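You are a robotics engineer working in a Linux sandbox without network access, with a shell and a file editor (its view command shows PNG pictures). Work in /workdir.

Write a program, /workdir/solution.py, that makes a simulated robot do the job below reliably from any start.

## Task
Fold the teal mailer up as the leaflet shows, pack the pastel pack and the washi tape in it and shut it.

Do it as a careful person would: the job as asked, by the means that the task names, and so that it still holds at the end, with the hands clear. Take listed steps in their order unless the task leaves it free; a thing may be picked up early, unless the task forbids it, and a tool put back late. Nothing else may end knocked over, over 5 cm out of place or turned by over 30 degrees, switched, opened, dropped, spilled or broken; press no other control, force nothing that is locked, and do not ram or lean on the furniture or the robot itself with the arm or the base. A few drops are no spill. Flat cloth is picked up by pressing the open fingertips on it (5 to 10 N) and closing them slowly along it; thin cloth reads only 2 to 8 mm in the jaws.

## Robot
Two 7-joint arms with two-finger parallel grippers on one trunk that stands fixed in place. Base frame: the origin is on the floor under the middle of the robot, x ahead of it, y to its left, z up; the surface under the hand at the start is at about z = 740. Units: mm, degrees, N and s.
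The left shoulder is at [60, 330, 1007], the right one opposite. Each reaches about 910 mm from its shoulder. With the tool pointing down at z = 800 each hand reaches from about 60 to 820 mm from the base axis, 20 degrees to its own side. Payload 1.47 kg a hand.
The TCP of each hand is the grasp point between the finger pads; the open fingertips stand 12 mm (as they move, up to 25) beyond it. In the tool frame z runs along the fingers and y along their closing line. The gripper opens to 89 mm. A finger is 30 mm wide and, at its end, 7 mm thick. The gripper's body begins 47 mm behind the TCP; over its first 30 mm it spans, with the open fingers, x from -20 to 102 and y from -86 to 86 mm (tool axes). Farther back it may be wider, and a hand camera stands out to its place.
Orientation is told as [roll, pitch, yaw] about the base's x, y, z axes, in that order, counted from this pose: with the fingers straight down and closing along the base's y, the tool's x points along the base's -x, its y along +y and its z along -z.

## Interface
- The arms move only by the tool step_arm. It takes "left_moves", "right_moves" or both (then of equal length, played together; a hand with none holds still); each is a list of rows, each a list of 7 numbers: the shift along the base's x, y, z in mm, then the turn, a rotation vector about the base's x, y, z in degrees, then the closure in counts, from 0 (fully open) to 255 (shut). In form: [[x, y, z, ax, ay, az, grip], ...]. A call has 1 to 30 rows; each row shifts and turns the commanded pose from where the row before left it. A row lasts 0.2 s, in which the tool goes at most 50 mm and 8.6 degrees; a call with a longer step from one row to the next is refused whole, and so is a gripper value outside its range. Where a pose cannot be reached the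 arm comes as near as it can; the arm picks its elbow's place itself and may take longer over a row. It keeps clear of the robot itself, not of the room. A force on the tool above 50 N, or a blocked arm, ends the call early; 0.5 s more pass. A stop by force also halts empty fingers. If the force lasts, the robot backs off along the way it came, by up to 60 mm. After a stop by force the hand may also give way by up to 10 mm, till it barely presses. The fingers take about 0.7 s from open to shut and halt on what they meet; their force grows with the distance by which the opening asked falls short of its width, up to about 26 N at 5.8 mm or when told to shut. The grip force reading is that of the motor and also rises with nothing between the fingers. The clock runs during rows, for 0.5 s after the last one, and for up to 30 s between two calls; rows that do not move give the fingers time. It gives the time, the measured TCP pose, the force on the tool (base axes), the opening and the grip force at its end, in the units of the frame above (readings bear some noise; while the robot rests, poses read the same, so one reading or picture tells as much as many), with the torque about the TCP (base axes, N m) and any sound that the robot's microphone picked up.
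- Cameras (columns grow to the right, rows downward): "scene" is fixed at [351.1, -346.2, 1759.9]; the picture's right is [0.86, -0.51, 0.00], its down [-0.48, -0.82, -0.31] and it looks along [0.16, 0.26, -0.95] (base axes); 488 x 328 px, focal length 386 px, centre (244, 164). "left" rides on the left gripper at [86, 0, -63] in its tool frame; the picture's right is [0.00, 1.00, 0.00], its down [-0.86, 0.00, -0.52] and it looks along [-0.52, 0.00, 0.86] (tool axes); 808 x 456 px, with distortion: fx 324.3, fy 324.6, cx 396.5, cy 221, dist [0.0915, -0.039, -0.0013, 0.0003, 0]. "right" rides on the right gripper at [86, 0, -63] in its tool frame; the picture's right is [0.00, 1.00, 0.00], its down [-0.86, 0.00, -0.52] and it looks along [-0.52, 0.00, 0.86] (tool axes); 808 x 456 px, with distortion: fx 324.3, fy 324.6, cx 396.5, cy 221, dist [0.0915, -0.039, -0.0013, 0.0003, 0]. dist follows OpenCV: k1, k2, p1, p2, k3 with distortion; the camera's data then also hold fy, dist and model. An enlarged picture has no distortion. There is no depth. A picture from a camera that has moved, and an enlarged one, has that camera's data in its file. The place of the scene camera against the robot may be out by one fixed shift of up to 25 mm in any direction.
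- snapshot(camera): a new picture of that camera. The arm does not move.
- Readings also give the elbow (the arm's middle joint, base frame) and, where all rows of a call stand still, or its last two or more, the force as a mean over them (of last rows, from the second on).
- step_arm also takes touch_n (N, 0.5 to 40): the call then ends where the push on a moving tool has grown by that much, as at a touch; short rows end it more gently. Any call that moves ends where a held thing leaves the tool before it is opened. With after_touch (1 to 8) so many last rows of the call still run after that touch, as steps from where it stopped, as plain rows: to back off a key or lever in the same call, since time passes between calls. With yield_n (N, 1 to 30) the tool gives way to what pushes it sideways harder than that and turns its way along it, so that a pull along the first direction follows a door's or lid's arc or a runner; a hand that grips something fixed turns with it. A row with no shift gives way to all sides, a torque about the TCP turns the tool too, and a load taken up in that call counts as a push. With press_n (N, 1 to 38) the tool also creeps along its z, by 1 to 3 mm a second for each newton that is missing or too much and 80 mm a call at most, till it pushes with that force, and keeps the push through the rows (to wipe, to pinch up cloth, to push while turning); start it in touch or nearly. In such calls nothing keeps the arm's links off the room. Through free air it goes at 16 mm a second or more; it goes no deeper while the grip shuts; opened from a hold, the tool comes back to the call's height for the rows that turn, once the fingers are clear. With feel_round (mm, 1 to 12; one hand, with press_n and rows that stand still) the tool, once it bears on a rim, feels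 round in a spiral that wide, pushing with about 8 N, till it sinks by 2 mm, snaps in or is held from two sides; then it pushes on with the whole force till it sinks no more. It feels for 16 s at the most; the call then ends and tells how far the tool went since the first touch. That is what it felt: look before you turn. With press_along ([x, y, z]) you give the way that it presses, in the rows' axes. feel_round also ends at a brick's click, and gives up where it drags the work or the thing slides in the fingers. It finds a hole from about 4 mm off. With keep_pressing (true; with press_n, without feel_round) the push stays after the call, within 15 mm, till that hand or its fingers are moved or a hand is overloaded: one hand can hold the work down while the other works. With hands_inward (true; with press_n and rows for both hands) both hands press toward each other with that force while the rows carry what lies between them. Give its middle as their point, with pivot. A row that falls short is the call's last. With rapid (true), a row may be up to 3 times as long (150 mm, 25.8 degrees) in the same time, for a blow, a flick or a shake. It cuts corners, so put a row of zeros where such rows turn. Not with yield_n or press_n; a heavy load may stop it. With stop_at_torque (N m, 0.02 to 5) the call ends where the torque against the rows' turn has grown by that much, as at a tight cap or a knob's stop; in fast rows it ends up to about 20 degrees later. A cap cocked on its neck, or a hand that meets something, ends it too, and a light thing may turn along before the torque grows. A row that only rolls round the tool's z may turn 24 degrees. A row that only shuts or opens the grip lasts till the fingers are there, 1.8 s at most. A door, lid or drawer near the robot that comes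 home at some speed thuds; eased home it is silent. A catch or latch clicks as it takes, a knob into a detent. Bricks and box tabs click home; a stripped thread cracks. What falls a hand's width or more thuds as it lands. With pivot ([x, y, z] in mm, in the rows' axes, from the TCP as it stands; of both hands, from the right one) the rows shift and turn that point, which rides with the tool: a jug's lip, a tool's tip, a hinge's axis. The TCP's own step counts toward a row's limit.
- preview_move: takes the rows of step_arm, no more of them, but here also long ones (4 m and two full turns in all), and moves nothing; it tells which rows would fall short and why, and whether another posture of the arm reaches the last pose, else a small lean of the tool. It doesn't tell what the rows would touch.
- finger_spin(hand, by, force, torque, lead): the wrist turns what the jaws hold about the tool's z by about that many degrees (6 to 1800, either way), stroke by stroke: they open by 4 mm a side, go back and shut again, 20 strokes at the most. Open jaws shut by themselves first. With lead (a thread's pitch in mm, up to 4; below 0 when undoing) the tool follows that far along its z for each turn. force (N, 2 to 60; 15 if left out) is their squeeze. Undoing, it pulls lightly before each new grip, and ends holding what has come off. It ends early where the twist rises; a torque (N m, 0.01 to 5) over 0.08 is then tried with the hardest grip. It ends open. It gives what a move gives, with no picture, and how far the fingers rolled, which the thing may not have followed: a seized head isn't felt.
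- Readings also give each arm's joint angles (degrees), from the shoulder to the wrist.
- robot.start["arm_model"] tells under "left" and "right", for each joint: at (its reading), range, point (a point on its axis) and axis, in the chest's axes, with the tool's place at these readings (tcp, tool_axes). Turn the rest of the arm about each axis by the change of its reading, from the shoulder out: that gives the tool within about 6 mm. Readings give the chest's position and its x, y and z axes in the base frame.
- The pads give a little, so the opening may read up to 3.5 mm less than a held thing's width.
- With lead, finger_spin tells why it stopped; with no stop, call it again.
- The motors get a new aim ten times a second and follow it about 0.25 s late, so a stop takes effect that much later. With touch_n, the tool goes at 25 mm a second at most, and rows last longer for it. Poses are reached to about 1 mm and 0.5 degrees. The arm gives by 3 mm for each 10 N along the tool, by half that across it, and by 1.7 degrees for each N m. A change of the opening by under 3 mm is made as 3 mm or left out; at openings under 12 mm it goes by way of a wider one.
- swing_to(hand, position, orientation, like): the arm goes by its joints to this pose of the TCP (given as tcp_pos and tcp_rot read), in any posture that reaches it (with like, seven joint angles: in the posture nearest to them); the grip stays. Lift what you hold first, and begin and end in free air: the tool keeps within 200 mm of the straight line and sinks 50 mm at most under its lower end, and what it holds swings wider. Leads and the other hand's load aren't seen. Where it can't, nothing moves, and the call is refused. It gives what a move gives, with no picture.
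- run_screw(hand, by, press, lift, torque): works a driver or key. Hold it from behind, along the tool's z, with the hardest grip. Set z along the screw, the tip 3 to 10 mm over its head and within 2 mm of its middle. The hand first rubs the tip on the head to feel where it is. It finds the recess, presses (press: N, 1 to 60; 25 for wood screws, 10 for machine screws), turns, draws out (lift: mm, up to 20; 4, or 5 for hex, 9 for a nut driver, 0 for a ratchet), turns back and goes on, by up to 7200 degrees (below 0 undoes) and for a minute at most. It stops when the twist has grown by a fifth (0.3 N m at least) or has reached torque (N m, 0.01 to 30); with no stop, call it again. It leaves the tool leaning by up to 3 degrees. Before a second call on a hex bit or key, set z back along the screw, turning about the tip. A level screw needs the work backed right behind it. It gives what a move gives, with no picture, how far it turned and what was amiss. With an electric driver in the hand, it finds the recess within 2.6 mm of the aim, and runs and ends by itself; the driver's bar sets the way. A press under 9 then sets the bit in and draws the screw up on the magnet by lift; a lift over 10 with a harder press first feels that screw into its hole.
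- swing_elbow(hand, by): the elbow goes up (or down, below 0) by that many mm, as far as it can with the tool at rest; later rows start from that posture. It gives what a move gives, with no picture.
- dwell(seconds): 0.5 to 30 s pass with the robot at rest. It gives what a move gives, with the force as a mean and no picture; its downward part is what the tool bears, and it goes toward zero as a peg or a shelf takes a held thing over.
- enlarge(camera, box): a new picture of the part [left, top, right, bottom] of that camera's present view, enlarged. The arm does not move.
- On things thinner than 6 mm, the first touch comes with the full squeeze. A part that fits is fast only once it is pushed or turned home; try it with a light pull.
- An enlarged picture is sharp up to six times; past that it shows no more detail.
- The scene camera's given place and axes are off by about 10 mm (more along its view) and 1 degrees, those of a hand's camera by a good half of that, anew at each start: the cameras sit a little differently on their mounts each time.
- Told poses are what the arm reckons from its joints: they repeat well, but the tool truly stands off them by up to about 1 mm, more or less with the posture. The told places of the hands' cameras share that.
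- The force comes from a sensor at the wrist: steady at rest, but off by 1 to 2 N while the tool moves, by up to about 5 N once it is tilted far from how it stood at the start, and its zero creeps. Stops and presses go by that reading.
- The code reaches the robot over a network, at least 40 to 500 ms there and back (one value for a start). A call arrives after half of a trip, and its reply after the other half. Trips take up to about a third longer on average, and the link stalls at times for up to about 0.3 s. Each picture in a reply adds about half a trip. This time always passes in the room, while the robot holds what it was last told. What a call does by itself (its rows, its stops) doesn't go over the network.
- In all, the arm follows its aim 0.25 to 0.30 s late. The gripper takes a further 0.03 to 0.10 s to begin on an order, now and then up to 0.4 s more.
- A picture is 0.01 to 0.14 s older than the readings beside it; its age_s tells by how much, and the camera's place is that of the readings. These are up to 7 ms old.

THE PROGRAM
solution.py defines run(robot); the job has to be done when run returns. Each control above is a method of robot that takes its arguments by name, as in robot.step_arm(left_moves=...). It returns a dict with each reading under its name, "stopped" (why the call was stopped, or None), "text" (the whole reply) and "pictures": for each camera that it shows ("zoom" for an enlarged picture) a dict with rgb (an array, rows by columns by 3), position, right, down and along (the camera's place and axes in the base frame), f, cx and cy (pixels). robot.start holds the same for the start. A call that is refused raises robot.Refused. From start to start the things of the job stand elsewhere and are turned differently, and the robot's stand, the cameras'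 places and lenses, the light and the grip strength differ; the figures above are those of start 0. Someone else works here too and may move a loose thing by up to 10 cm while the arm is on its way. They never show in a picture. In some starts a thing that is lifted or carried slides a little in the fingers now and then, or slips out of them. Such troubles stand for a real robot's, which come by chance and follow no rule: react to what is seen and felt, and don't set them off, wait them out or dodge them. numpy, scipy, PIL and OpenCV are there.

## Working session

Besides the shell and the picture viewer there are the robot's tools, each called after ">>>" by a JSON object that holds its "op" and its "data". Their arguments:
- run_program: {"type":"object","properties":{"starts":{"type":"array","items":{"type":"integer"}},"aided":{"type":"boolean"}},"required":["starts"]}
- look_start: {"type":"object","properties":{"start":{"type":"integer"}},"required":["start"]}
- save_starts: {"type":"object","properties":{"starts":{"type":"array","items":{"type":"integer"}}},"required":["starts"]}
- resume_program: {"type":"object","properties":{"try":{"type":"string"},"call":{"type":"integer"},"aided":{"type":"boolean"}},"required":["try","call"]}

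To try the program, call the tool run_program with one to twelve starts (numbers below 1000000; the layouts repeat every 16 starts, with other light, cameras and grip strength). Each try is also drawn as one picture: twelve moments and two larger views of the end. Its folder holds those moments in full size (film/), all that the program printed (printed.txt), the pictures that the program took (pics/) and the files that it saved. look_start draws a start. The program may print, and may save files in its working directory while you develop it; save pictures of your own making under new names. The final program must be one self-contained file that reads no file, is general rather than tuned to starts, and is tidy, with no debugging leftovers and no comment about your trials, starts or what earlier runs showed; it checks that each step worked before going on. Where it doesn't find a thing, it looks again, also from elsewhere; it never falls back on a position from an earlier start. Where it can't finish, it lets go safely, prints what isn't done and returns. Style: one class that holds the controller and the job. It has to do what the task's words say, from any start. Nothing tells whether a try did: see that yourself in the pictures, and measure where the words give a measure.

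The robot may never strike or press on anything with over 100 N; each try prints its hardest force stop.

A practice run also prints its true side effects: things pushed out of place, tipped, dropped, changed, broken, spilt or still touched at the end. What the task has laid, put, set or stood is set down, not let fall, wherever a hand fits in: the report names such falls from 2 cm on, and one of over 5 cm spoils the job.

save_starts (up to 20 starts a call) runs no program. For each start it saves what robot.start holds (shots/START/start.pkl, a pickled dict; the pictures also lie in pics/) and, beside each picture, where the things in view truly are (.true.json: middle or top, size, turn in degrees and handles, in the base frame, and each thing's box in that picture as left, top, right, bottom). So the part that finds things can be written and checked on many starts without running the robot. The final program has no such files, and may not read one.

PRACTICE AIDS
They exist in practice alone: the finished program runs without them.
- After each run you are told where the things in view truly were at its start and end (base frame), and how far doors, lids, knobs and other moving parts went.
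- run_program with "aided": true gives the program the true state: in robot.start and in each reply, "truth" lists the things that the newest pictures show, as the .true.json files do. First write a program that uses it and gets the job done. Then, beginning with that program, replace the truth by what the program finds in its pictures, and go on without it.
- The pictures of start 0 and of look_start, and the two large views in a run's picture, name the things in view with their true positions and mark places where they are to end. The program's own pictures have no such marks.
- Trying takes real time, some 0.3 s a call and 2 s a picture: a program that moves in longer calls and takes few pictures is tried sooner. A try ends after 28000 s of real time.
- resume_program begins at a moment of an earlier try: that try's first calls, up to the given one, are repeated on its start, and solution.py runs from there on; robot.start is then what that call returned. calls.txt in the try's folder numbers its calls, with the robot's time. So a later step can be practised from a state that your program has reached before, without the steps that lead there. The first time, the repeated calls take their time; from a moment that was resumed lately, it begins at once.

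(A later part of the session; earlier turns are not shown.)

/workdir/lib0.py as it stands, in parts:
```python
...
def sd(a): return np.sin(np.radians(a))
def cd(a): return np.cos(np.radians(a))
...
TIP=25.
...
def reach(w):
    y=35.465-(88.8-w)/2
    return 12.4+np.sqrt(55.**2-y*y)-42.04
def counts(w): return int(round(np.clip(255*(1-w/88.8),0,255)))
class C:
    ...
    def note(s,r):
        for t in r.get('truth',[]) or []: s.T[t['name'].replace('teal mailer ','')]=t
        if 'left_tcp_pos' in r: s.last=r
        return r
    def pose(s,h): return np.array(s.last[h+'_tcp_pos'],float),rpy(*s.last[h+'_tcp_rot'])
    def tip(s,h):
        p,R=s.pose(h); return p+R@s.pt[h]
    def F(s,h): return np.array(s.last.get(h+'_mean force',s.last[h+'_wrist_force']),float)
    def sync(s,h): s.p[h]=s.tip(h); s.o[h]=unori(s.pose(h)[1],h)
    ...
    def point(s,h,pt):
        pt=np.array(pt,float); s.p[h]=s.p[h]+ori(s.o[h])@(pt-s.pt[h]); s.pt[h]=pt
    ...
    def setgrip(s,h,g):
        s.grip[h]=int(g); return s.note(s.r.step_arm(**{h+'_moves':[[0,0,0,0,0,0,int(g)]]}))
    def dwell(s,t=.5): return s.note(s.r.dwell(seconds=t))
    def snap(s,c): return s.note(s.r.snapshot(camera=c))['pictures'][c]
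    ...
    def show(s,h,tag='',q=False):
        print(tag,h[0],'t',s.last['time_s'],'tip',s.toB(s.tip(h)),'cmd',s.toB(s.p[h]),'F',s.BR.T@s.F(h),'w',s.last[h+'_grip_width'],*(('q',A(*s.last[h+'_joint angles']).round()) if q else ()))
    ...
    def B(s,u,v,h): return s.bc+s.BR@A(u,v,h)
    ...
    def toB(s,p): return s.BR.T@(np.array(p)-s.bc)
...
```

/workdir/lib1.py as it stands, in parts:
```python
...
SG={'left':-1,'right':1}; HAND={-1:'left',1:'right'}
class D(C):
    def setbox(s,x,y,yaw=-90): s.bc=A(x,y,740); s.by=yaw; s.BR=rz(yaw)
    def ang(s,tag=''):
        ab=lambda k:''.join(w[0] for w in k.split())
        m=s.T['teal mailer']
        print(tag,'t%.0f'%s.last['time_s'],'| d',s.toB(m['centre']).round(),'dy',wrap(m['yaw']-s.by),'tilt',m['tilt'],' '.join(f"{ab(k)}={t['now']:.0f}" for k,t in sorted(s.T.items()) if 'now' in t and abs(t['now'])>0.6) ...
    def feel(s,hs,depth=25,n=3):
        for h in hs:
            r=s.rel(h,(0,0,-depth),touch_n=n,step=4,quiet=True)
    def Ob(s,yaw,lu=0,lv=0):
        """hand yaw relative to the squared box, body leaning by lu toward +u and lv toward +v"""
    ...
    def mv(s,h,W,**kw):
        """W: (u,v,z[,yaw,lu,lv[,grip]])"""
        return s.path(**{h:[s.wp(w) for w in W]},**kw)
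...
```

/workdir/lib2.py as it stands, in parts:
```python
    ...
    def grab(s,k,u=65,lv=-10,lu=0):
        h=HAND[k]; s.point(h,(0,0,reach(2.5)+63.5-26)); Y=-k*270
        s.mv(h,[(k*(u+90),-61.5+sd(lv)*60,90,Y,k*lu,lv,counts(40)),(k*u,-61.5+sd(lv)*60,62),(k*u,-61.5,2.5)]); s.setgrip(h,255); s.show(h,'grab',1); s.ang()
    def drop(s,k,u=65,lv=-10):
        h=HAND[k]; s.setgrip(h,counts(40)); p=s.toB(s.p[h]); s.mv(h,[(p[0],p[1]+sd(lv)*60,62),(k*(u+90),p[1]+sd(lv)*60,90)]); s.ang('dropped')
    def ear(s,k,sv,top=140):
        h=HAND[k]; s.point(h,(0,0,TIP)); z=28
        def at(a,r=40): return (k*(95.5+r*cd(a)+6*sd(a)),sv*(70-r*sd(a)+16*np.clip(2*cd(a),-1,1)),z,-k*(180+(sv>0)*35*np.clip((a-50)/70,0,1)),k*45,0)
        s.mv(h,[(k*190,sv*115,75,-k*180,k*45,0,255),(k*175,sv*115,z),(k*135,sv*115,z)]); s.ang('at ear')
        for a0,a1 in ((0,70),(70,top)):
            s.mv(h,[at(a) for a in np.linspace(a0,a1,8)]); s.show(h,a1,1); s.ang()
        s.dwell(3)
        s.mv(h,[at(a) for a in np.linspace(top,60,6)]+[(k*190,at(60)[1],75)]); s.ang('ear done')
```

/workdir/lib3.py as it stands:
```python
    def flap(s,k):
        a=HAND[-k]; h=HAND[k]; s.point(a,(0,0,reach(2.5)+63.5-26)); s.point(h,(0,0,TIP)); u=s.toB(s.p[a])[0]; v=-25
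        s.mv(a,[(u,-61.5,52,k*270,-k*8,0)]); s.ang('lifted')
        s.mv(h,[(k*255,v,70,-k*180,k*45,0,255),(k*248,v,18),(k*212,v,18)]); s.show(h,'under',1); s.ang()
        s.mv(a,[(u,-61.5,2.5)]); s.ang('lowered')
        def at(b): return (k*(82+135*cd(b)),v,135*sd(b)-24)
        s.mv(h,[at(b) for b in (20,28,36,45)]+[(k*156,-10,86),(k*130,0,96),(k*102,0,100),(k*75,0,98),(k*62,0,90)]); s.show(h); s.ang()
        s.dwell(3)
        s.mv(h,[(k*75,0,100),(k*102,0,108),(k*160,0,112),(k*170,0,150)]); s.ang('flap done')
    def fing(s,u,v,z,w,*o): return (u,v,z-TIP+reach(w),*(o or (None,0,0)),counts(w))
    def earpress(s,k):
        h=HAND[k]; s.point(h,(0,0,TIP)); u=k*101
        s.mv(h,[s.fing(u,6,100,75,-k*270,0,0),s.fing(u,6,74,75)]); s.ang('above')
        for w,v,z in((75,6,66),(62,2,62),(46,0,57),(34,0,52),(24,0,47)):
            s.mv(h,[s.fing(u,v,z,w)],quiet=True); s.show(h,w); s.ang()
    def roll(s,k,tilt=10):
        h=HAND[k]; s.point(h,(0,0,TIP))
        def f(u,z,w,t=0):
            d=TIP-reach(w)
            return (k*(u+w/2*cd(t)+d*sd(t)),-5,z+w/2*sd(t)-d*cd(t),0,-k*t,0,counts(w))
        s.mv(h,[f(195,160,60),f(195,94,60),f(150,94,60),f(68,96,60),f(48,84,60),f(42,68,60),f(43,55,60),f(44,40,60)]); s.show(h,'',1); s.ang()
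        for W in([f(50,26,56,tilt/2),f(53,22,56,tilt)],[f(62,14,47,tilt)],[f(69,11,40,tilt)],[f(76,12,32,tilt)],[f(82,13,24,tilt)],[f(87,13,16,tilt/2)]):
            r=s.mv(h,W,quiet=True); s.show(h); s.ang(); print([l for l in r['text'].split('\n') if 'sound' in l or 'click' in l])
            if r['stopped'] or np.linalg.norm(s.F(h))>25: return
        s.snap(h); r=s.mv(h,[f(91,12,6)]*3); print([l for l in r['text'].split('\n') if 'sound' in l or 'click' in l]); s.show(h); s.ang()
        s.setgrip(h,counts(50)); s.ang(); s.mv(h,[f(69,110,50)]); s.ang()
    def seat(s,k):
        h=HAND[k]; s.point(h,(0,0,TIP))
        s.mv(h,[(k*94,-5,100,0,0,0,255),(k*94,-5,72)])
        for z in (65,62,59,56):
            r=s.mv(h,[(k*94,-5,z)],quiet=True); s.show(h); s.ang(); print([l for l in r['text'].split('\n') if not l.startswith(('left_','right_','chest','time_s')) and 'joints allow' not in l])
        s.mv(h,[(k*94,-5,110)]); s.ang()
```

>>> {"op": "resume_program", "data": {"try": "runs/035_start6", "call": 100, "aided": true}}

```text
start 6: the program ran to its end; ended at 276 s after 38 calls; force stops 0; side effects: swap box front is still touched; picture: runs/036_start6/film.png
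truly, at the start (base frame, mm): teal mailer middle [578.0, 28.0, 741.0], turned -54.0 degrees; pastel pack middle [531.0, 381.0, 749.0], turned 167.0 degrees; teal mailer inside top [582.0, 30.0, 743.0], turned -54.0 degrees; washi tape middle [543.0, -285.0, 749.0], turned -82.0 degrees; teal mailer right front ear middle [577.0, -125.0, 741.0], turned to -0.0 degrees (shut 90.0, open 0.0); teal mailer right inner wall middle [697.0, -132.0, 741.0], turned to 0.0 degrees (shut 90.0, open 0.0); teal mailer right wall top middle [676.0, -105.0, 741.0], turned to 0.0 degrees (shut 90.0, open 0.0); teal mailer left inner wall middle [460.0, 189.0, 741.0], turned to 0.0 degrees (shut 90.0, open 0.0); teal mailer right outer wall middle [656.0, -77.0, 741.0], turned to 0.0 degrees (shut 90.0, open 0.0); teal mailer left wall top middle [481.0, 161.0, 741.0], turned to 0.0 degrees (shut 90.0, open 0.0); teal mailer left outer wall middle [501.0, 133.0, 741.0], turned to 0.0 degrees (shut 90.0, open 0.0); teal mailer left back ear middle [580.0, 181.0, 741.0], turned to 0.0 degrees (shut 90.0, open 0.0); teal mailer front wall middle [504.0, -27.0, 741.0], turned to 0.0 degrees (shut 90.0, open 0.0); teal mailer left front ear middle [432.0, 72.0, 741.0], turned to -0.0 degrees (shut 90.0, open 0.0); teal mailer left lid wing middle [662.0, 227.0, 741.0], turned to 0.0 degrees (shut 90.0, open 0.0); teal mailer right back ear middle [725.0, -16.0, 741.0], turned to 0.0 degrees (shut 90.0, open 0.0)
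truly, at the end (base frame, mm): teal mailer middle [483.0, 37.0, 743.0], turned -90.0 degrees; pastel pack middle [531.0, 381.0, 749.0], turned 167.0 degrees; teal mailer inside top [487.0, 37.0, 744.0], turned -90.0 degrees; teal mailer front wall middle [422.0, 37.0, 774.0], turned to 90.1 degrees (shut 90.0, open 0.0); teal mailer right wall top middle [483.0, -59.0, 805.0], turned to 88.8 degrees (shut 90.0, open 0.0); teal mailer left lid wing middle [552.0, 146.0, 867.0], turned to -0.2 degrees (shut 90.0, open 0.0); teal mailer right inner wall middle [483.0, -55.0, 774.0], turned to 90.5 degrees (shut 90.0, open 0.0); teal mailer right outer wall middle [483.0, -62.0, 774.0], turned to 89.6 degrees (shut 90.0, open 0.0); teal mailer left front ear middle [450.0, 135.0, 774.0], turned to 83.5 degrees (shut 90.0, open 0.0); teal mailer left inner wall middle [484.0, 194.0, 783.0], turned to 1.5 degrees (shut 90.0, open 0.0); teal mailer left back ear middle [520.0, 139.0, 775.0], turned to 73.1 degrees (shut 90.0, open 0.0); teal mailer right back ear middle [518.0, -59.0, 773.0], turned to 89.5 degrees (shut 90.0, open 0.0); teal mailer lid middle [551.0, 36.0, 865.0], turned to -0.4 degrees (shut 90.0, open 0.0); teal mailer left outer wall middle [484.0, 167.0, 744.0], turned to 1.0 degrees (shut 90.0, open 0.0); teal mailer left wall top middle [484.0, 198.0, 748.0], turned to 93.9 degrees (shut 90.0, open 0.0); teal mailer back wall middle [546.0, 36.0, 774.0], turned to 87.4 degrees (shut 90.0, open 0.0)
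truly, parts that move: teal mailer right front ear turns from 90 (shut) to 0 (open) degrees: -0 at the start, -0 to 90 on the way, 89.5 at the end; teal mailer right inner wall turns from 90 (shut) to 0 (open) degrees: 0 at the start, 0 to 104.3 on the way, 90.5 at the end; teal mailer right wall top turns from 90 (shut) to 0 (open) degrees: 0 at the start, 0 to 99.6 on the way, 88.8 at the end; teal mailer left inner wall turns from 90 (shut) to 0 (open) degrees: 0 at the start, -0.1 to 10.1 on the way, 1.5 at the end; teal mailer right outer wall turns from 90 (shut) to 0 (open) degrees: 0 at the start, 0 to 90.4 on the way, 89.6 at the end; teal mailer left wall top turns from 90 (shut) to 0 (open) degrees: 0 at the start, 0 to 157.7 on the way, 93.9 at the end; teal mailer left outer wall turns from 90 (shut) to 0 (open) degrees: 0 at the start, -8.9 to 5.4 on the way, 1 at the end; teal mailer left back ear turns from 90 (shut) to 0 (open) degrees: 0 at the start, 0 to 100.3 on the way, 73.1 at the end
be=90 rfe=90 riw=90 row=90 rwt=89
[]
 l t 258.4 tip [-84.6  -5.7  15. ] cmd [-85.4  -5.   16.5] F [ 1.  -0.3  3.7] w 46.8
 t258 | d [6. 1. 3.] dy 0.0 tilt 1 bw=88 fw=89 lbe=94 lfe=94 liw=7 low=-3 lwt=155 rbe=90 rfe=90 riw=90 row=90 rwt=89
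[]
 l t 259.9 tip [-88.4  -5.2  12.5] cmd [-88.8  -5.   13.7] F [ 1.  -1.4  4.5] w 40.0
 t260 | d [6. 1. 2.] dy 0.0 tilt 1 bw=88 fw=89 lbe=99 lfe=99 liw=8 low=-2 lwt=158 rbe=90 rfe=90 riw=90 row=90 rwt=89
[]
 l t 261.5 tip [-90.8  -5.7  12.7] cmd [-91.8  -5.   14.7] F [ 1.1 -0.8  3.7] w 32.0
 t262 | d [7. 1. 2.] dy 0.0 tilt 0 bw=88 fw=90 lbe=100 lfe=100 liw=9 low=-2 lwt=158 rbe=90 rfe=90 riw=90 row=90 rwt=89
[]
 l t 262.4 tip [-92.3  -4.8  15.3] cmd [-93.8  -5.   15.4] F [ 1.5 -1.4  5.8] w 27.4
 t262 | d [6. 1. 3.] dy 0.0 tilt 1 bw=88 fw=90 lbe=98 lfe=98 liw=10 low=-5 lwt=157 rbe=90 rfe=90 riw=90 row=90 rwt=89
[]
 l t 264.0 tip [-94.8  -4.8  18.8] cmd [-94.9  -5.   14. ] F [-1.7 -5.3 16.4] w 24.1
 t264 | d [6. 1. 5.] dy 0.0 tilt 2 bw=87 fw=89 lbe=94 lfe=94 liw=10 low=-9 lwt=157 rbe=90 rfe=90 riw=90 row=90 rwt=89
[]
  off left 7.5 1.6
[]
 l t 265.7 tip [-94.8  -4.6  19.5] cmd [-94.  -5.  12.] F [-2.2 -6.5 22.7] w 23.8
 t266 | d [6. 1. 5.] dy 0.0 tilt 2 bw=86 fw=89 lbe=94 lfe=94 liw=10 low=-9 lwt=157 rbe=90 rfe=90 riw=90 row=90 rwt=89
 t268 | d [5. 1. 5.] dy 0.0 tilt 2 bw=87 fw=90 lbe=82 lfe=84 liw=4 low=-6 lwt=147 rbe=90 rfe=90 riw=90 row=90 rwt=89
  off left 3.3 3.0
 t270 | d [5. 1. 5.] dy 0.0 tilt 2 bw=87 fw=90 lbe=73 lfe=84 liw=2 low=1 lwt=94 rbe=90 rfe=90 riw=90 row=90 rwt=89
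  off left 3.0 3.0
 l t 272.0 tip [-95.5  -5.2  62.3] cmd [-94.  -5.  65.] F [ 0.8 -0.3  0.7] w 0.0
 t272 | d [5. 1. 5.] dy 0.0 tilt 2 bw=87 fw=90 lbe=73 lfe=84 liw=2 low=1 lwt=94 rbe=90 rfe=90 riw=90 row=90 rwt=89
[]
 l t 272.9 tip [-95.2  -4.8  60.2] cmd [-94.  -5.  62.] F [ 0.2 -0.7  2.9] w 0.0
 t273 | d [ 5. -0.  4.] dy 0.0 tilt 2 bw=87 fw=90 lbe=73 lfe=84 liw=2 low=1 lwt=94 rbe=90 rfe=90 riw=90 row=90 rwt=89
[]
 l t 273.9 tip [-95.9  -5.5  57.1] cmd [-94.  -5.  59.] F [-0.  -0.5  3.2] w 0.0
 t274 | d [ 6. -0.  3.] dy 0.0 tilt 1 bw=87 fw=90 lbe=73 lfe=84 liw=2 low=1 lwt=94 rbe=90 rfe=90 riw=90 row=90 rwt=89
[]
 l t 274.9 tip [-95.7  -4.8  54. ] cmd [-94.  -5.  56.] F [ 0.1 -0.6  4. ] w 0.0
 t275 | d [ 7. -0.  1.] dy 0.0 tilt 0 bw=87 fw=90 lbe=73 lfe=84 liw=2 low=1 lwt=94 rbe=90 rfe=90 riw=90 row=90 rwt=89
[]
  off left 3.6 3.0
 t276 | d [ 6. -0.  3.] dy 0.0 tilt 0 bw=87 fw=90 lbe=73 lfe=84 liw=2 low=1 lwt=94 rbe=90 rfe=90 riw=90 row=90 rwt=89
```

```bash
cd /workdir; head -36 runs/036_start6/printed.txt | cut -c1-170; sed -n '100,122p' runs/036_start6/calls.txt | tr '\n' ';'
```

```text
  # ['heard: click, click']
 r t 216.0 tip [93.5 -4.  66.1] cmd [94. -5. 65.] F [ 0.9 -0.7  2.8] w 0.0
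 t216 | d [0. 0. 1.] dy 1.0 tilt 0 lbe=69 lfe=81 l=-2 rbe=90 rfe=90 riw=99 row=90 rwt=80
[]
 r t 217.0 tip [92.8 -4.2 65.7] cmd [94. -5. 62.] F [ 2.3 -2.2  7.8] w 0.0
 t217 | d [0. 0. 1.] dy 1.0 tilt 0 lbe=69 lfe=81 l=-2 rbe=90 rfe=90 riw=99 row=90 rwt=81
[]
 r t 218.0 tip [92.7 -4.2 65.3] cmd [94. -5. 59.] F [ 2.9 -3.3 13.4] w 0.0
 t218 | d [0. 0. 1.] dy 1.0 tilt 0 lbe=69 lfe=81 l=-2 rbe=90 rfe=90 riw=95 row=90 rwt=84
[]
 r t 218.9 tip [92.6 -4.3 64.7] cmd [94. -5. 56.] F [ 4.7 -4.8 18.5] w 0.0
 t219 | d [0. 0. 1.] dy 1.0 tilt 0 lbe=69 lfe=81 l=-2 rbe=90 rfe=90 riw=91 row=90 rwt=88
[]
 t220 | d [0. 0. 2.] dy 1.0 tilt 0 lbe=69 lfe=81 l=-2 rbe=90 rfe=90 riw=90 row=90 rwt=89
released t222 | d [-1.  1.  1.] dy 0.0 tilt 0 bw=90 fw=89 lbe=68 lfe=81 l=-1 rbe=90 rfe=90 riw=90 row=90 rwt=89
 r t 228.9 tip [193.  -43.1 184.9] cmd [193.  -43.1 184.9] F [ 0.1 -0.1  0.1] w 0.0 q [ 43.  -9. -17. 129.  -3.  59. 118.]
grab r t 232.4 tip [ 54.8 -61.5   2.6] cmd [ 55.  -61.5   2.5] F [ 0.1 -0.   0.5] w 2.9 q [ 48.  16.  -7. 126.   4.  38. 129.]
 t232 | d [-1.  1.  2.] dy 0.0 tilt 0 bw=90 fw=89 lbe=68 lfe=80 l=-1 rbe=90 rfe=90 riw=90 row=90 rwt=89
lifted t234 | d [ 0.  0. 58.] dy 0.0 tilt 8 bw=90 fw=90 lbe=68 lfe=80 l=-1 rbe=90 rfe=90 riw=90 row=90 rwt=89
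under l t 237.7 tip [-214.6  -25.8   15.3] cmd [-212.  -25.   18.] F [-2.5  0.3  1.9] w 0.0 q [-11.  19.  -0. 135.  58.  55. -59.]
 t238 | d [ 4.  1. 55.] dy 0.0 tilt 6 bw=90 fw=90 lbe=68 lfe=80 liw=1 low=1 lwt=1 l=-1 rbe=90 rfe=90 riw=90 row=90 rwt=89
lowered t239 | d [ 1.  1. 12.] dy 0.0 tilt 6 bw=90 fw=90 lbe=68 lfe=80 liw=2 low=4 lwt=2 l=-1 rbe=90 rfe=90 riw=90 row=90 rwt=89
 l t 241.6 tip [-61.5  -1.1  86.4] cmd [-62.   0.  90.] F [ 0.9 -0.3  1.2] w 0.0
 t242 | d [ 1.  4. 12.] dy 0.0 tilt 6 bw=90 fw=89 lbe=71 lfe=81 low=5 lwt=50 rbe=90 rfe=90 riw=90 row=90 rwt=89
flap done t247 | d [ 1.  3. 12.] dy 0.0 tilt 6 bw=87 fw=89 lbe=71 lfe=81 low=5 lwt=50 rbe=90 rfe=90 riw=90 row=90 rwt=89
 l t 255.7 tip [-74.   -5.4  34.8] cmd [-74.   -5.   36.2] F [ 1.5 -0.7  2.5] w 60.5 q [  13.   16.   14.  128.   -6.   37. -148.]
 t256 | d [1. 2. 8.] dy 0.0 tilt 4 bw=88 fw=89 lbe=90 lfe=90 liw=8 low=-2 lwt=150 rbe=90 rfe=90 riw=90 row=90 rwt=89
 l t 256.9 tip [-82.8  -5.3  21.6] cmd [-81.1  -5.   23.9] F [0.  0.  2.1] w 56.9
 t257 | d [4. 2. 6.] dy 0.0 tilt 2 bw=88 fw=89 lbe=89 lfe=89 liw=7 low=-4 lwt=151 rbe=90 rfe=90 riw=90 row=90 rwt=89
[]
 l t 258.4 tip [-84.6  -5.7  15. ] cmd [-85.4  -5.   16.5] F [ 1.  -0.3  3.7] w 46.8
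 t258 | d [6. 1. 3.] dy 0.0 tilt 1 bw=88 fw=89 lbe=94 lfe=94 liw=7 low=-3 lwt=155 rbe=90 rfe=90 riw=90 row=90 rwt=89
[]
 l t 259.9 tip [-88.4  -5.2  12.5] cmd [-88.8  -5.   13.7] F [ 1.  -1.4  4.5] w 40.0
 t260 | d [6. 1. 2.] dy 0.0 tilt 1 bw=88 fw=89 lbe=99 lfe=99 liw=8 low=-2 lwt=158 rbe=90 rfe=90 riw=90 row=90 rwt=89
[]
100 212.9 s snapshot;101 213.2 s snapshot;102 215.1 s step_arm;103 216.0 s step_arm;104 217.0 s step_arm;105 218.0 s step_arm;106 218.9 s step_arm;107 220.1 s step_arm;108 220.3 s snapshot;109 222.2 s step_arm;110 227.7 s swing_to;111 228.9 s dwell;112 231.1 s step_arm;113 232.4 s step_arm;114 233.6 s step_arm;115 237.7 s step_arm;116 239.1 s step_arm;117 241.6 s step_arm;118 245.3 s dwell;119 247.1 s step_arm;120 253.9 s step_arm;121 255.7 s step_arm;122 256.9 s step_arm;
```

```bash
cd /workdir; sed -n '34,44p' runs/031_start6/calls.txt | tr '\n' ';'; python3 - <<'EOF'
s=open('lib0.py').read()
s=s.replace("        if 'left_tcp_pos' in r: s.last=r\n","        if 'left_tcp_pos' in r: s.last=r\n        for l in r.get('text','').split('\\n'):\n            if l.startswith('heard'): print('  !',l,r.get('time_s'))\n")
s=s.replace("'chest','time_s'))","'chest','time_s','heard'))")
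s=s.replace("if 'now' in t and abs(t['now'])>0.6","if 'now' in t and abs(t['now'])>1.6")
open('lib0.py','w').write(s)
s=open('lib1.py').read()
s=s.replace("if 'now' in t and abs(t['now'])>0.6))","if 'now' in t and abs(t['now']-s.A0.get(k,0))>1.6))\n        s.A0.update({k:t['now'] for k,t in s.T.items() if 'now' in t and abs(t['now']-s.A0.get(k,0))>1.6})")
s=s.replace("class D(C):\n","class D(C):\n    A0={}\n")
open('lib1.py','w').write(s)
s=open('lib2.py').read()
a=s.index("    def ear(s")
s=s[:a]+'''    def ear(s,k,sv):
        h=HAND[k]; s.point(h,(0,0,TIP)); z=28; vh,top=(77,155) if sv>0 else (68,152)
        def at(a,r=40): return (k*(95.5+r*cd(a)+6*sd(a)),sv*(vh-r*sd(a)+16*np.clip(2*cd(a),-1,1)),z,-k*(180+(sv>0)*40*np.clip((a-50)/70,0,1)),k*45,0)
        s.mv(h,[(k*190,sv*115,75,-k*180,k*45,0,255),(k*175,sv*115,z),(k*135,sv*115,z)]+[at(a) for a in np.linspace(0,top,15)]); s.show(h,top); s.ang()
        s.dwell(3)
        s.mv(h,[at(a) for a in np.linspace(top,70,7)]+[(k*190,at(70)[1],75)]); s.ang('ear done')
'''
open('lib2.py','w').write(s)
s=open('lib3.py').read()
s=s.replace("s.mv(a,[(u,-61.5,52,k*270,-k*8,0)])","s.mv(a,[(u,-61.5,50,k*270,-k*8,0)])").replace("u=k*101","u=k*97")
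a=s.index("        for W in([f(50,26")
s=s[:a]+'''        r=s.mv(h,[f(50,26,56,tilt/2),f(53,22,56,tilt),f(62,14,47,tilt),f(69,11,40,tilt)],quiet=True); s.show(h); s.ang()
        for W in([f(76,12,32,tilt)],[f(82,13,24,tilt)],[f(87,13,16,tilt/2)],[f(91,12,6)]*3):
            r=s.mv(h,W,quiet=True); s.show(h); s.ang()
            if r['stopped'] or np.linalg.norm(s.F(h))>25: raise RuntimeError('roll')
        s.setgrip(h,counts(40)); s.mv(h,[f(74,90,40)]); s.ang()
    def seat(s,k):
        h=HAND[k]; s.point(h,(0,0,TIP))
        s.mv(h,[(k*94,-5,90,0,0,0,255),(k*94,-5,72),(k*94,-5,63),(k*94,-5,55)],quiet=True); s.show(h); s.ang()
        s.mv(h,[(k*94,-5,110)]); s.ang('seated')
    def swing(s,h,p,yaw,j7):
        s.note(s.r.swing_to(hand=h,position=[float(x) for x in p],orientation=[0,0,yaw],like=[50,-15,-30,120,-8,75,j7])); s.sync(h); s.show(h,'swung',1)
'''
open('lib3.py','w').write(s)
EOF
cat > e15.py <<'EOF'
def run(robot):
    c=D(robot); c.setbox(480,41); c.snap('scene'); c.point('right',(0,0,reach(2.5)+63.5-26))
    c.ear(-1,1); c.ear(-1,-1); c.grab(-1,lu=8); c.drop(1); c.ear(1,-1); c.ear(1,1)
    c.flap(1); c.mv('left',[(-65,-61.5,2.5,270,-8,-15)]); c.drop(-1,lv=-15); c.earpress(-1); c.roll(1); c.seat(1)
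    c.mv('left',[(-97,0,100),(-200,0,150)]); c.ang('released')
    c.swing('right',c.B(190,-40,170),90,105)
    c.grab(1,u=55,lv=0,lu=8); c.flap(-1); c.roll(-1); c.seat(-1); c.snap('scene')
EOF
cat lib0.py lib1.py lib2.py lib3.py e15.py > solution.py
```

```text
34 76.6 s step_arm;35 80.9 s dwell;36 84.0 s step_arm;37 85.8 s step_arm;38 88.1 s step_arm;39 89.5 s step_arm;40 91.2 s step_arm;41 95.4 s dwell;42 97.4 s step_arm;43 97.6 s snapshot;44 101.3 s step_arm;
```

>>> {"op": "resume_program", "data": {"try": "runs/031_start6", "call": 42, "aided": true}}

```text
start 6: the program ran to its end; ended at 253 s after 66 calls; force stops 0; side effects: none; picture: runs/037_start6/film.png
truly, at the start (base frame, mm): teal mailer middle [578.0, 28.0, 741.0], turned -54.0 degrees; pastel pack middle [531.0, 381.0, 749.0], turned 167.0 degrees; teal mailer inside top [582.0, 30.0, 743.0], turned -54.0 degrees; washi tape middle [543.0, -285.0, 749.0], turned -82.0 degrees; teal mailer right front ear middle [577.0, -125.0, 741.0], turned to -0.0 degrees (shut 90.0, open 0.0); teal mailer right inner wall middle [697.0, -132.0, 741.0], turned to 0.0 degrees (shut 90.0, open 0.0); teal mailer right wall top middle [676.0, -105.0, 741.0], turned to 0.0 degrees (shut 90.0, open 0.0); teal mailer left inner wall middle [460.0, 189.0, 741.0], turned to 0.0 degrees (shut 90.0, open 0.0); teal mailer right outer wall middle [656.0, -77.0, 741.0], turned to 0.0 degrees (shut 90.0, open 0.0); teal mailer left wall top middle [481.0, 161.0, 741.0], turned to 0.0 degrees (shut 90.0, open 0.0); teal mailer left outer wall middle [501.0, 133.0, 741.0], turned to 0.0 degrees (shut 90.0, open 0.0); teal mailer left back ear middle [580.0, 181.0, 741.0], turned to 0.0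 degrees (shut 90.0, open 0.0); teal mailer front wall middle [504.0, -27.0, 741.0], turned to 0.0 degrees (shut 90.0, open 0.0); teal mailer left front ear middle [432.0, 72.0, 741.0], turned to -0.0 degrees (shut 90.0, open 0.0); teal mailer left lid wing middle [662.0, 227.0, 741.0], turned to 0.0 degrees (shut 90.0, open 0.0); teal mailer right back ear middle [725.0, -16.0, 741.0], turned to 0.0 degrees (shut 90.0, open 0.0)
truly, at the end (base frame, mm): teal mailer middle [408.0, -81.0, 795.0], turned -5.0 degrees; pastel pack middle [531.0, 381.0, 749.0], turned 167.0 degrees; teal mailer inside top [409.0, -78.0, 793.0], turned -5.0 degrees; teal mailer back wall middle [414.0, -20.0, 741.0], turned to 61.2 degrees (shut 90.0, open 0.0); teal mailer front wall middle [408.0, -92.0, 874.0], turned to 67.6 degrees (shut 90.0, open 0.0); teal mailer right back ear middle [510.0, -30.0, 769.0], turned to 85.8 degrees (shut 90.0, open 0.0); teal mailer right inner wall middle [525.0, -32.0, 828.0], turned to 77.4 degrees (shut 90.0, open 0.0); teal mailer lid middle [422.0, 71.0, 742.0], turned to 0.2 degrees (shut 90.0, open 0.0); teal mailer left back ear middle [310.0, -13.0, 767.0], turned to 70.0 degrees (shut 90.0, open 0.0); teal mailer right front ear middle [506.0, -79.0, 856.0], turned to 85.7 degrees (shut 90.0, open 0.0); teal mailer right outer wall middle [528.0, -71.0, 807.0], turned to 50.6 degrees (shut 90.0, open 0.0); teal mailer left front ear middle [306.0, -63.0, 856.0], turned to 71.2 degrees (shut 90.0, open 0.0); teal mailer tuck flap middle [430.0, 158.0, 742.0], turned to -0.1 degrees (shut 90.0, open 0.0); teal mailer left outer wall middle [279.0, -70.0, 795.0], turned to -0.5 degrees (shut 90.0, open 0.0); teal mailer right lid wing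 middle [532.0, 62.0, 742.0], turned to 0.2 degrees (shut 90.0, open 0.0); teal mailer left lid wing middle [312.0, 81.0, 742.0], turned to -0.0 degrees (shut 90.0, open 0.0)
truly, parts that move: teal mailer right front ear turns from 90 (shut) to 0 (open) degrees: -0 at the start, -0 to 85.7 on the way, 85.7 at the end; teal mailer right inner wall turns from 90 (shut) to 0 (open) degrees: 0 at the start, 0 to 138.4 on the way, 77.4 at the end; teal mailer right wall top turns from 90 (shut) to 0 (open) degrees: 0 at the start, 0 to 58.3 on the way, 27.5 at the end; teal mailer left inner wall turns from 90 (shut) to 0 (open) degrees: 0 at the start, 0 to 1.2 on the way, 1.2 at the end; teal mailer right outer wall turns from 90 (shut) to 0 (open) degrees: 0 at the start, -2.5 to 90.5 on the way, 50.6 at the end; teal mailer left wall top turns from 90 (shut) to 0 (open) degrees: 0 at the start, 0 to 2.8 on the way, 0.1 at the end; teal mailer left outer wall turns from 90 (shut) to 0 (open) degrees: 0 at the start, -0.7 to 15.1 on the way, -0.5 at the end; teal mailer left back ear turns from 90 (shut) to 0 (open) degrees: 0 at the start, 0 to 149.7 on the way, 70 at the end
[93.5 -5.1 15.4] cmd [94.9 -5.  14. ] F [-1.4  0.7 -0.5] w 21.6
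 t198 | d [ 5. -0.  8.] dy 0.0 tilt 4 lbe=79 low=4 riw=131 rwt=34
 r t 199.7 tip [95.2 -4.9 11.8] cmd [94. -5. 12.] F [ 3.  -0.3 -1.3] w 10.8
 t200 | d [1. 1. 6.] dy 0.0 tilt 2 lbe=82 lfe=86 riw=124 rwt=54
 t202 | d [19.  1. 24.] dy 0.0 tilt 13 lbe=68 lfe=72 low=13 riw=96 row=80 rwt=26
 r t 204.4 tip [95.8 -4.5 55.3] cmd [94. -5. 55.] F [3.9 0.5 0.4] w 9.7
 t204 | d [4. 2. 6.] dy 0.0 tilt 3 lbe=80 lfe=83 low=3 riw=124 row=90 rwt=52
seated t206 | d [20. -0. 36.] dy 0.0 tilt 18 lbe=71 lfe=73 low=15 lwt=3 riw=132 rwt=32
released t207 | d [ 8.  1. 51.] dy 0.0 tilt 9 lfe=71 riw=127 rwt=45
swung r t 213.0 tip [190.3 -40.2 144.5] cmd [190.3 -40.2 144.5] F [ 0.4 -0.1 -0.5] w 8.6 q [ 43.  -6. -17. 133.  -2.  52. 117.]
grab r t 216.8 tip [ 55.  -61.1   3. ] cmd [ 55.  -61.5   2.5] F [ 0.1 -0.1  0.1] w 0.0 q [ 48.  13.  -9. 132.  16.  31. 116.]
 t217 | d [144. -74.  36.] dy 85.0 tilt 35 bw=59 fw=68 low=-1 rbe=86 riw=78 row=51 rwt=28
lifted t218 | d [122. -72.  55.] dy 85.0 tilt 61 bw=61 lwt=0
under l t 221.9 tip [-212.3  -25.    18.4] cmd [-212.  -25.   18.] F [ 1.4 -0.3  1.6] w 0.0 q [ -6.  18.  -5. 136.  59.  56. -59.]
 t222 | d [122. -72.  55.] dy 85.0 tilt 61 
lowered t223 | d [122. -72.  55.] dy 85.0 tilt 61 
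 l t 225.7 tip [-61.6   0.4  90.1] cmd [-62.   0.  90.] F [ 0.7 -0.2  1.3] w 0.0
 t226 | d [122. -72.  55.] dy 85.0 tilt 61 
flap done t231 | d [122. -72.  55.] dy 85.0 tilt 61 
 l t 239.8 tip [-74.2  -4.4  36.4] cmd [-74.   -5.   36.2] F [ 0.7 -0.6  0.8] w 60.1 q [  17.   15.   11.  128.   -4.   37. -150.]
 t240 | d [122. -72.  55.] dy 85.0 tilt 61 
 l t 241.4 tip [-89.1  -5.1  13.7] cmd [-88.8  -5.   13.7] F [ 0.4 -0.1  0.6] w 40.3
 t241 | d [122. -72.  55.] dy 85.0 tilt 61 
 l t 242.5 tip [-91.9  -4.9  15.1] cmd [-91.8  -5.   14.7] F [ 0.6 -0.7  0.5] w 32.4
 t242 | d [122. -72.  55.] dy 85.0 tilt 61 
 l t 244.0 tip [-94.2  -5.   15.3] cmd [-93.8  -5.   15.4] F [ 0.6 -0.3  0.7] w 24.5
 t244 | d [122. -72.  55.] dy 85.0 tilt 61 
 l t 245.5 tip [-95.   -4.7  13.9] cmd [-94.9  -5.   14. ] F [ 0.7 -0.4  0.2] w 15.5
 t246 | d [122. -72.  55.] dy 85.0 tilt 61 
 l t 246.9 tip [-94.2  -4.7  12.8] cmd [-94.  -5.  12.] F [ 0.8 -0.5  0.4] w 5.0
 t247 | d [122. -72.  55.] dy 85.0 tilt 61 
 t249 | d [122. -72.  55.] dy 85.0 tilt 61 
 l t 251.2 tip [-94.2  -4.5  55.2] cmd [-94.  -5.  55.] F [ 0.4 -0.2  0.7] w 0.0
 t251 | d [122. -72.  55.] dy 85.0 tilt 61 
seated t252 | d [122. -72.  55.] dy 85.0 tilt 61
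```

```bash
cd /workdir; head -48 runs/037_start6/printed.txt | cut -c1-150; sed -n '62,80p' runs/037_start6/calls.txt | tr '\n' ';'
```

```text
155 l t 103.5 tip [-62.3  43.8  27.9] cmd [-61.8  44.1  28. ] F [ 0.2 -1.2  1.2] w 0.0
 t104 | d [1. 2. 2.] dy -1.0 tilt 1 bw=60 fw=79 lbe=150
ear done t111 | d [0. 1. 2.] dy 0.0 tilt 1 lbe=86
152 l t 115.9 tip [-63.  -33.1  28.1] cmd [-63.  -33.2  28. ] F [0.4 0.5 0.7] w 0.0
 t116 | d [0. 0. 2.] dy 0.0 tilt 1 lfe=154
ear done t122 | d [0. 1. 2.] dy 0.0 tilt 1 lfe=88
grab l t 128.3 tip [-64.5 -62.    2.2] cmd [-65.  -61.5   2.5] F [0.5 0.2 0.5] w 2.9 q [  6.   1.  26. 152.   5.  14. 117.]
 t128 | d [-1.  0.  2.] dy 0.0 tilt 1 
dropped t132 | d [0. 0. 2.] dy 0.0 tilt 1 
152 r t 139.2 tip [ 62.7 -33.1  28.2] cmd [ 63.  -33.2  28. ] F [0.5 0.6 0. ] w 0.0
 t139 | d [-1. -1.  3.] dy 0.0 tilt 1 
ear done t146 | d [-1.  0.  3.] dy 0.0 tilt 1 
155 r t 150.9 tip [61.3 44.1 28.1] cmd [61.8 44.1 28. ] F [ 0.3 -1.   0.4] w 0.0
 t151 | d [-2.  1.  3.] dy 1.0 tilt 1 rbe=150
ear done t158 | d [-1.  0.  3.] dy 0.0 tilt 1 rbe=86
lifted t159 | d [-1. -5. 26.] dy 0.0 tilt 23 fw=66
  off right 11.6 1.3
under r t 161.2 tip [222.6 -20.2  17.7] cmd [212. -25.  18.] F [14.8  2.3 -0.1] w 0.0 q [ 128.  -27. -126.  140.   47.   32.  -43.]
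 t161 | d [-12.  -5.  26.] dy 0.0 tilt 19 bw=58 fw=71 row=4
  off left 6.0 0.4
lowered t162 | d [-8.  0.  4.] dy 0.0 tilt 1 fw=90 riw=15 row=1 rwt=15
 r t 164.9 tip [60.9  0.1 90.6] cmd [62. -0. 90.] F [0.1 0.1 2.1] w 0.0
 t165 | d [-3.  1.  3.] dy 0.0 tilt 1 riw=64 row=81
flap done t170 | d [-2.  0.  3.] dy 0.0 tilt 1 riw=34 row=42 rwt=4
dropped t175 | d [-4.  1.  1.] dy 1.0 tilt 0 fw=69
above t177 | d [-4.  1.  1.] dy 1.0 tilt 0 
75 l t 177.8 tip [-96.6   6.1  60.2] cmd [-97.    6.   58.4] F [ 0.4 -0.7  3.8] w 75.2
 t178 | d [-4.  1.  2.] dy 1.0 tilt 0 bw=60
62 l t 179.3 tip [-96.9   2.7  60.5] cmd [-97.    2.   57.7] F [ 0.5 -0.1  5.7] w 60.5
 t179 | d [-4.  1.  1.] dy 1.0 tilt 0 bw=70
46 l t 180.9 tip [-97.4   0.7  58.4] cmd [-97.    0.   55.5] F [ 0.9 -0.1  5.3] w 45.4
 t181 | d [-4.  1.  1.] dy 1.0 tilt 0 bw=79 fw=76
34 l t 182.4 tip [-97.    0.9  55. ] cmd [-97.    0.   51.8] F [ 0.4 -0.3  5.5] w 33.8
 t182 | d [-4.  1.  1.] dy 1.0 tilt 0 bw=86 fw=83
24 l t 184.0 tip [-96.9   1.2  51. ] cmd [-97.    0.   47.3] F [-0.1 -0.9  7.7] w 24.8
 t184 | d [-4.  1.  1.] dy 1.0 tilt 0 bw=89 fw=88
 r t 192.5 tip [73.  -4.9 36.8] cmd [74.  -5.  36.2] F [0.2 0.1 1.6] w 60.5 q [ 164.  -36. -124.  116.  -40.   50. -117.]
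 t192 | d [-4.  1.  1.] dy 1.0 tilt 0 rbe=90 riw=108 row=90 rwt=14
 r t 194.7 tip [88.  -4.8 13.7] cmd [88.8 -5.  13.7] F [-1.3  0.   0. ] w 40.3
 t195 | d [ 2. -0.  2.] dy 0.0 tilt 0 lbe=80 lfe=84 riw=138 rwt=11
 r t 196.2 tip [90.7 -5.  15.2] cmd [91.8 -5.  14.7] F [-1.8 -0.3  0.1] w 35.3
 t196 | d [ 4. -0.  5.] dy 0.0 tilt 2 low=2 rwt=17
 r t 197.1 tip [92.9 -4.8 15.8] cmd [93.8 -5.  15.4] F [-1.5  0.6  0.3] w 29.2
 t197 | d [4. 1. 7.] dy 0.0 tilt 3 riw=135 rwt=26
 r t 198.1 tip [93.5 -5.1 15.4] cmd [94.9 -5.  14. ] F [-1.4  0.7 -0.5] w 21.6
 t198 | d [ 5. -0.  8.] dy 0.0 tilt 4 lbe=79 low=4 riw=131 rwt=34
 r t 199.7 tip [95.2 -4.9 11.8] cmd [94. -5. 12.] F [ 3.  -0.3 -1.3] w 10.8
 t200 | d [1. 1. 6.] dy 0.0 tilt 2 lbe=82 lfe=86 riw=124 rwt=54
62 161.2 s step_arm;63 162.4 s step_arm;64 164.9 s step_arm;65 168.7 s dwell;66 170.4 s step_arm;67 171.9 s step_arm;68 173.3 s step_arm;69 175.1 s step_arm;70 176.8 s step_arm;71 177.8 s step_arm;72 179.3 s step_arm;73 180.9 s step_arm;74 182.4 s step_arm;75 184.0 s step_arm;76 190.7 s step_arm;77 192.5 s step_arm;78 194.7 s step_arm;79 196.2 s step_arm;80 197.1 s step_arm;
```

```bash
cd /workdir; python3 - <<'EOF'
s=open('lib3.py').read()
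b=s.index("    def fing(")
s='''    def flap(s,k):
        a=HAND[-k]; h=HAND[k]; s.point(a,(0,0,reach(2.5)+63.5-26)); s.point(h,(0,0,TIP)); u=s.toB(s.p[a])[0]; v=-45
        s.swing(h,s.B(k*190,-80,190),k*90,105)
        s.mv(a,[(u,-61.5,56,k*270,-k*8,0)]); s.ang('lifted')
        s.mv(h,[(k*145,-110,60,-k*270,0,-45,255),(k*142,-85,14),(k*142,v,14)]); s.show(h,'under',1); s.ang()
        s.mv(a,[(u,-61.5,2.5)],step=15); s.ang('lowered')
        s.mv(h,[(k*113,v,14)],step=10); s.show(h); s.ang()
        s.mv(h,[(k*119,v,20),(k*119,v+10,87),(k*113,v+10,87)]); s.show(h); s.ang()
        s.mv(h,[(k*88,v+10,85)],step=8); s.show(h); s.ang()
        s.dwell(2)
        s.mv(h,[(k*115,v+10,87),(k*175,v+10,87),(k*190,v-30,150)]); s.ang('flap done')
'''+s[b:]
s=s.replace("(34,0,52),(24,0,47))","(34,0,52),(24,0,44))")
open('lib3.py','w').write(s)
EOF
cat > e15.py <<'EOF'
def run(robot):
    c=D(robot); c.setbox(480,41); c.snap('scene')
    c.flap(1); c.mv('left',[(-65,-61.5,2.5,270,-8,-15)]); c.drop(-1,lv=-15); c.earpress(-1); c.roll(1); c.seat(1)
    c.mv('left',[(-97,0,100),(-200,0,150)]); c.ang('released')
    c.swing('right',c.B(190,-40,170),90,105)
    c.grab(1,u=55,lv=0,lu=8); c.flap(-1); c.roll(-1); c.seat(-1); c.snap('scene')
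EOF
cat lib0.py lib1.py lib2.py lib3.py e15.py > solution.py
```

```text
(no output)
```

>>> {"op": "resume_program", "data": {"try": "runs/037_start6", "call": 60, "aided": true}}

```text
start 6: the program crashed; ended at 166 s after 4 calls; force stops 0; side effects: swap box front is still touched; picture: runs/038_start6/film.png
truly, at the start (base frame, mm): teal mailer middle [578.0, 28.0, 741.0], turned -54.0 degrees; pastel pack middle [531.0, 381.0, 749.0], turned 167.0 degrees; teal mailer inside top [582.0, 30.0, 743.0], turned -54.0 degrees; washi tape middle [543.0, -285.0, 749.0], turned -82.0 degrees; teal mailer right front ear middle [577.0, -125.0, 741.0], turned to -0.0 degrees (shut 90.0, open 0.0); teal mailer right inner wall middle [697.0, -132.0, 741.0], turned to 0.0 degrees (shut 90.0, open 0.0); teal mailer right wall top middle [676.0, -105.0, 741.0], turned to 0.0 degrees (shut 90.0, open 0.0); teal mailer left inner wall middle [460.0, 189.0, 741.0], turned to 0.0 degrees (shut 90.0, open 0.0); teal mailer right outer wall middle [656.0, -77.0, 741.0], turned to 0.0 degrees (shut 90.0, open 0.0); teal mailer left wall top middle [481.0, 161.0, 741.0], turned to 0.0 degrees (shut 90.0, open 0.0); teal mailer left outer wall middle [501.0, 133.0, 741.0], turned to 0.0 degrees (shut 90.0, open 0.0); teal mailer left back ear middle [580.0, 181.0, 741.0], turned to 0.0 degrees (shut 90.0, open 0.0); teal mailer front wall middle [504.0, -27.0, 741.0], turned to 0.0 degrees (shut 90.0, open 0.0); teal mailer left front ear middle [432.0, 72.0, 741.0], turned to -0.0 degrees (shut 90.0, open 0.0); teal mailer left lid wing middle [662.0, 227.0, 741.0], turned to 0.0 degrees (shut 90.0, open 0.0); teal mailer right back ear middle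 [725.0, -16.0, 741.0], turned to 0.0 degrees (shut 90.0, open 0.0)
truly, at the end (base frame, mm): teal mailer middle [475.0, 43.0, 770.0], turned -90.0 degrees; pastel pack middle [531.0, 381.0, 749.0], turned 167.0 degrees; teal mailer inside top [479.0, 43.0, 769.0], turned -90.0 degrees; teal mailer left front ear middle [446.0, 138.0, 828.0], turned to 88.4 degrees (shut 90.0, open 0.0); teal mailer front wall middle [419.0, 42.0, 828.0], turned to 64.1 degrees (shut 90.0, open 0.0); teal mailer right front ear middle [447.0, -54.0, 826.0], turned to 88.0 degrees (shut 90.0, open 0.0); teal mailer left outer wall middle [474.0, 173.0, 771.0], turned to 0.0 degrees (shut 90.0, open 0.0); teal mailer right wall top middle [476.0, -122.0, 769.0], turned to 0.0 degrees (shut 90.0, open 0.0); teal mailer right outer wall middle [476.0, -87.0, 769.0], turned to 0.7 degrees (shut 90.0, open 0.0); teal mailer left wall top middle [474.0, 208.0, 771.0], turned to 0.0 degrees (shut 90.0, open 0.0); teal mailer right inner wall middle [476.0, -156.0, 769.0], turned to 0.0 degrees (shut 90.0, open 0.0); teal mailer left back ear middle [540.0, 140.0, 783.0], turned to 85.6 degrees (shut 90.0, open 0.0); teal mailer left inner wall middle [474.0, 242.0, 772.0], turned to -0.0 degrees (shut 90.0, open 0.0); teal mailer back wall middle [557.0, 43.0, 760.0], turned to 58.2 degrees (shut 90.0, open 0.0); teal mailer right back ear middle [541.0, -54.0, 781.0], turned to 86.0 degrees (shut 90.0, open 0.0); teal mailer left lid wing middle [634.0, 154.0, 810.0], turned to 0.2 degrees (shut 90.0, open 0.0)
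truly, parts that move: teal mailer right front ear turns from 90 (shut) to 0 (open) degrees: -0 at the start, -0 to 153.1 on the way, 88 at the end; teal mailer right inner wall turns from 90 (shut) to 0 (open) degrees: 0 at the start, 0 to 0 on the way, 0 at the end; teal mailer right wall top turns from 90 (shut) to 0 (open) degrees: 0 at the start, 0 to 0 on the way, 0 at the end; teal mailer left inner wall turns from 90 (shut) to 0 (open) degrees: 0 at the start, 0 to 0 on the way, -0 at the end; teal mailer right outer wall turns from 90 (shut) to 0 (open) degrees: 0 at the start, 0 to 0.7 on the way, 0.7 at the end; teal mailer left wall top turns from 90 (shut) to 0 (open) degrees: 0 at the start, 0 to 0 on the way, 0 at the end; teal mailer left outer wall turns from 90 (shut) to 0 (open) degrees: 0 at the start, 0 to 0.1 on the way, 0 at the end; teal mailer left back ear turns from 90 (shut) to 0 (open) degrees: 0 at the start, 0 to 149.7 on the way, 85.6 at the end
swung r t 162.1 tip [190.6 -79.8 165.4] cmd [190.6 -79.8 165.4] F [ 0.3 -0.   0. ] w 0.0 q [ 50. -15. -21. 138.  -6.  56. 124.]
lifted t163 | d [-2. -6. 30.] dy 0.0 tilt 26 bw=58 fw=64 lbe=86 lfe=88 rbe=86 rfe=88
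  # ["right hand out of reach, approached as far as the arm can: row 6 (row 6: the arm would meet the robot's body; short by 22.0 mm and 7.0 degrees)"]
FAIL r t 165.9 tip [ 152.3 -104.5   77.2] cmd [190.6 -79.8 165.4] F [-0.1 -0.1  0.1] w 0.0 q [-21. -32.  68. 168. -26.  -2. 167.]
Traceback (most recent call last):
  File "solution.py", line 276, in run
    c.flap(1); c.mv('left',[(-65,-61.5,2.5,270,-8,-15)]); c.drop(-1,lv=-15); c.earpress(-1); c.roll(1); c.seat(1)
    ~~~~~~^^^
  File "solution.py", line 244, in flap
    s.mv(h,[(k*145,-110,60,-k*270,0,-45,255),(k*142,-85,14),(k*142,v,14)]); s.show(h,'under',1); s.ang()
    ~~~~^^^^^^^^^^^^^^^^^^^^^^^^^^^^^^^^^^^^^^^^^^^^^^^^^^^^^^^^^^^^^^^^^^
  File "solution.py", line 155, in mv
    return s.path(**{h:[s.wp(w) for w in W]},**kw)
           ~~~~~~^^^^^^^^^^^^^^^^^^^^^^^^^^^^^^^^^
  File "solution.py", line 76, in path
    raise RuntimeError('reach')
RuntimeError: reach
```

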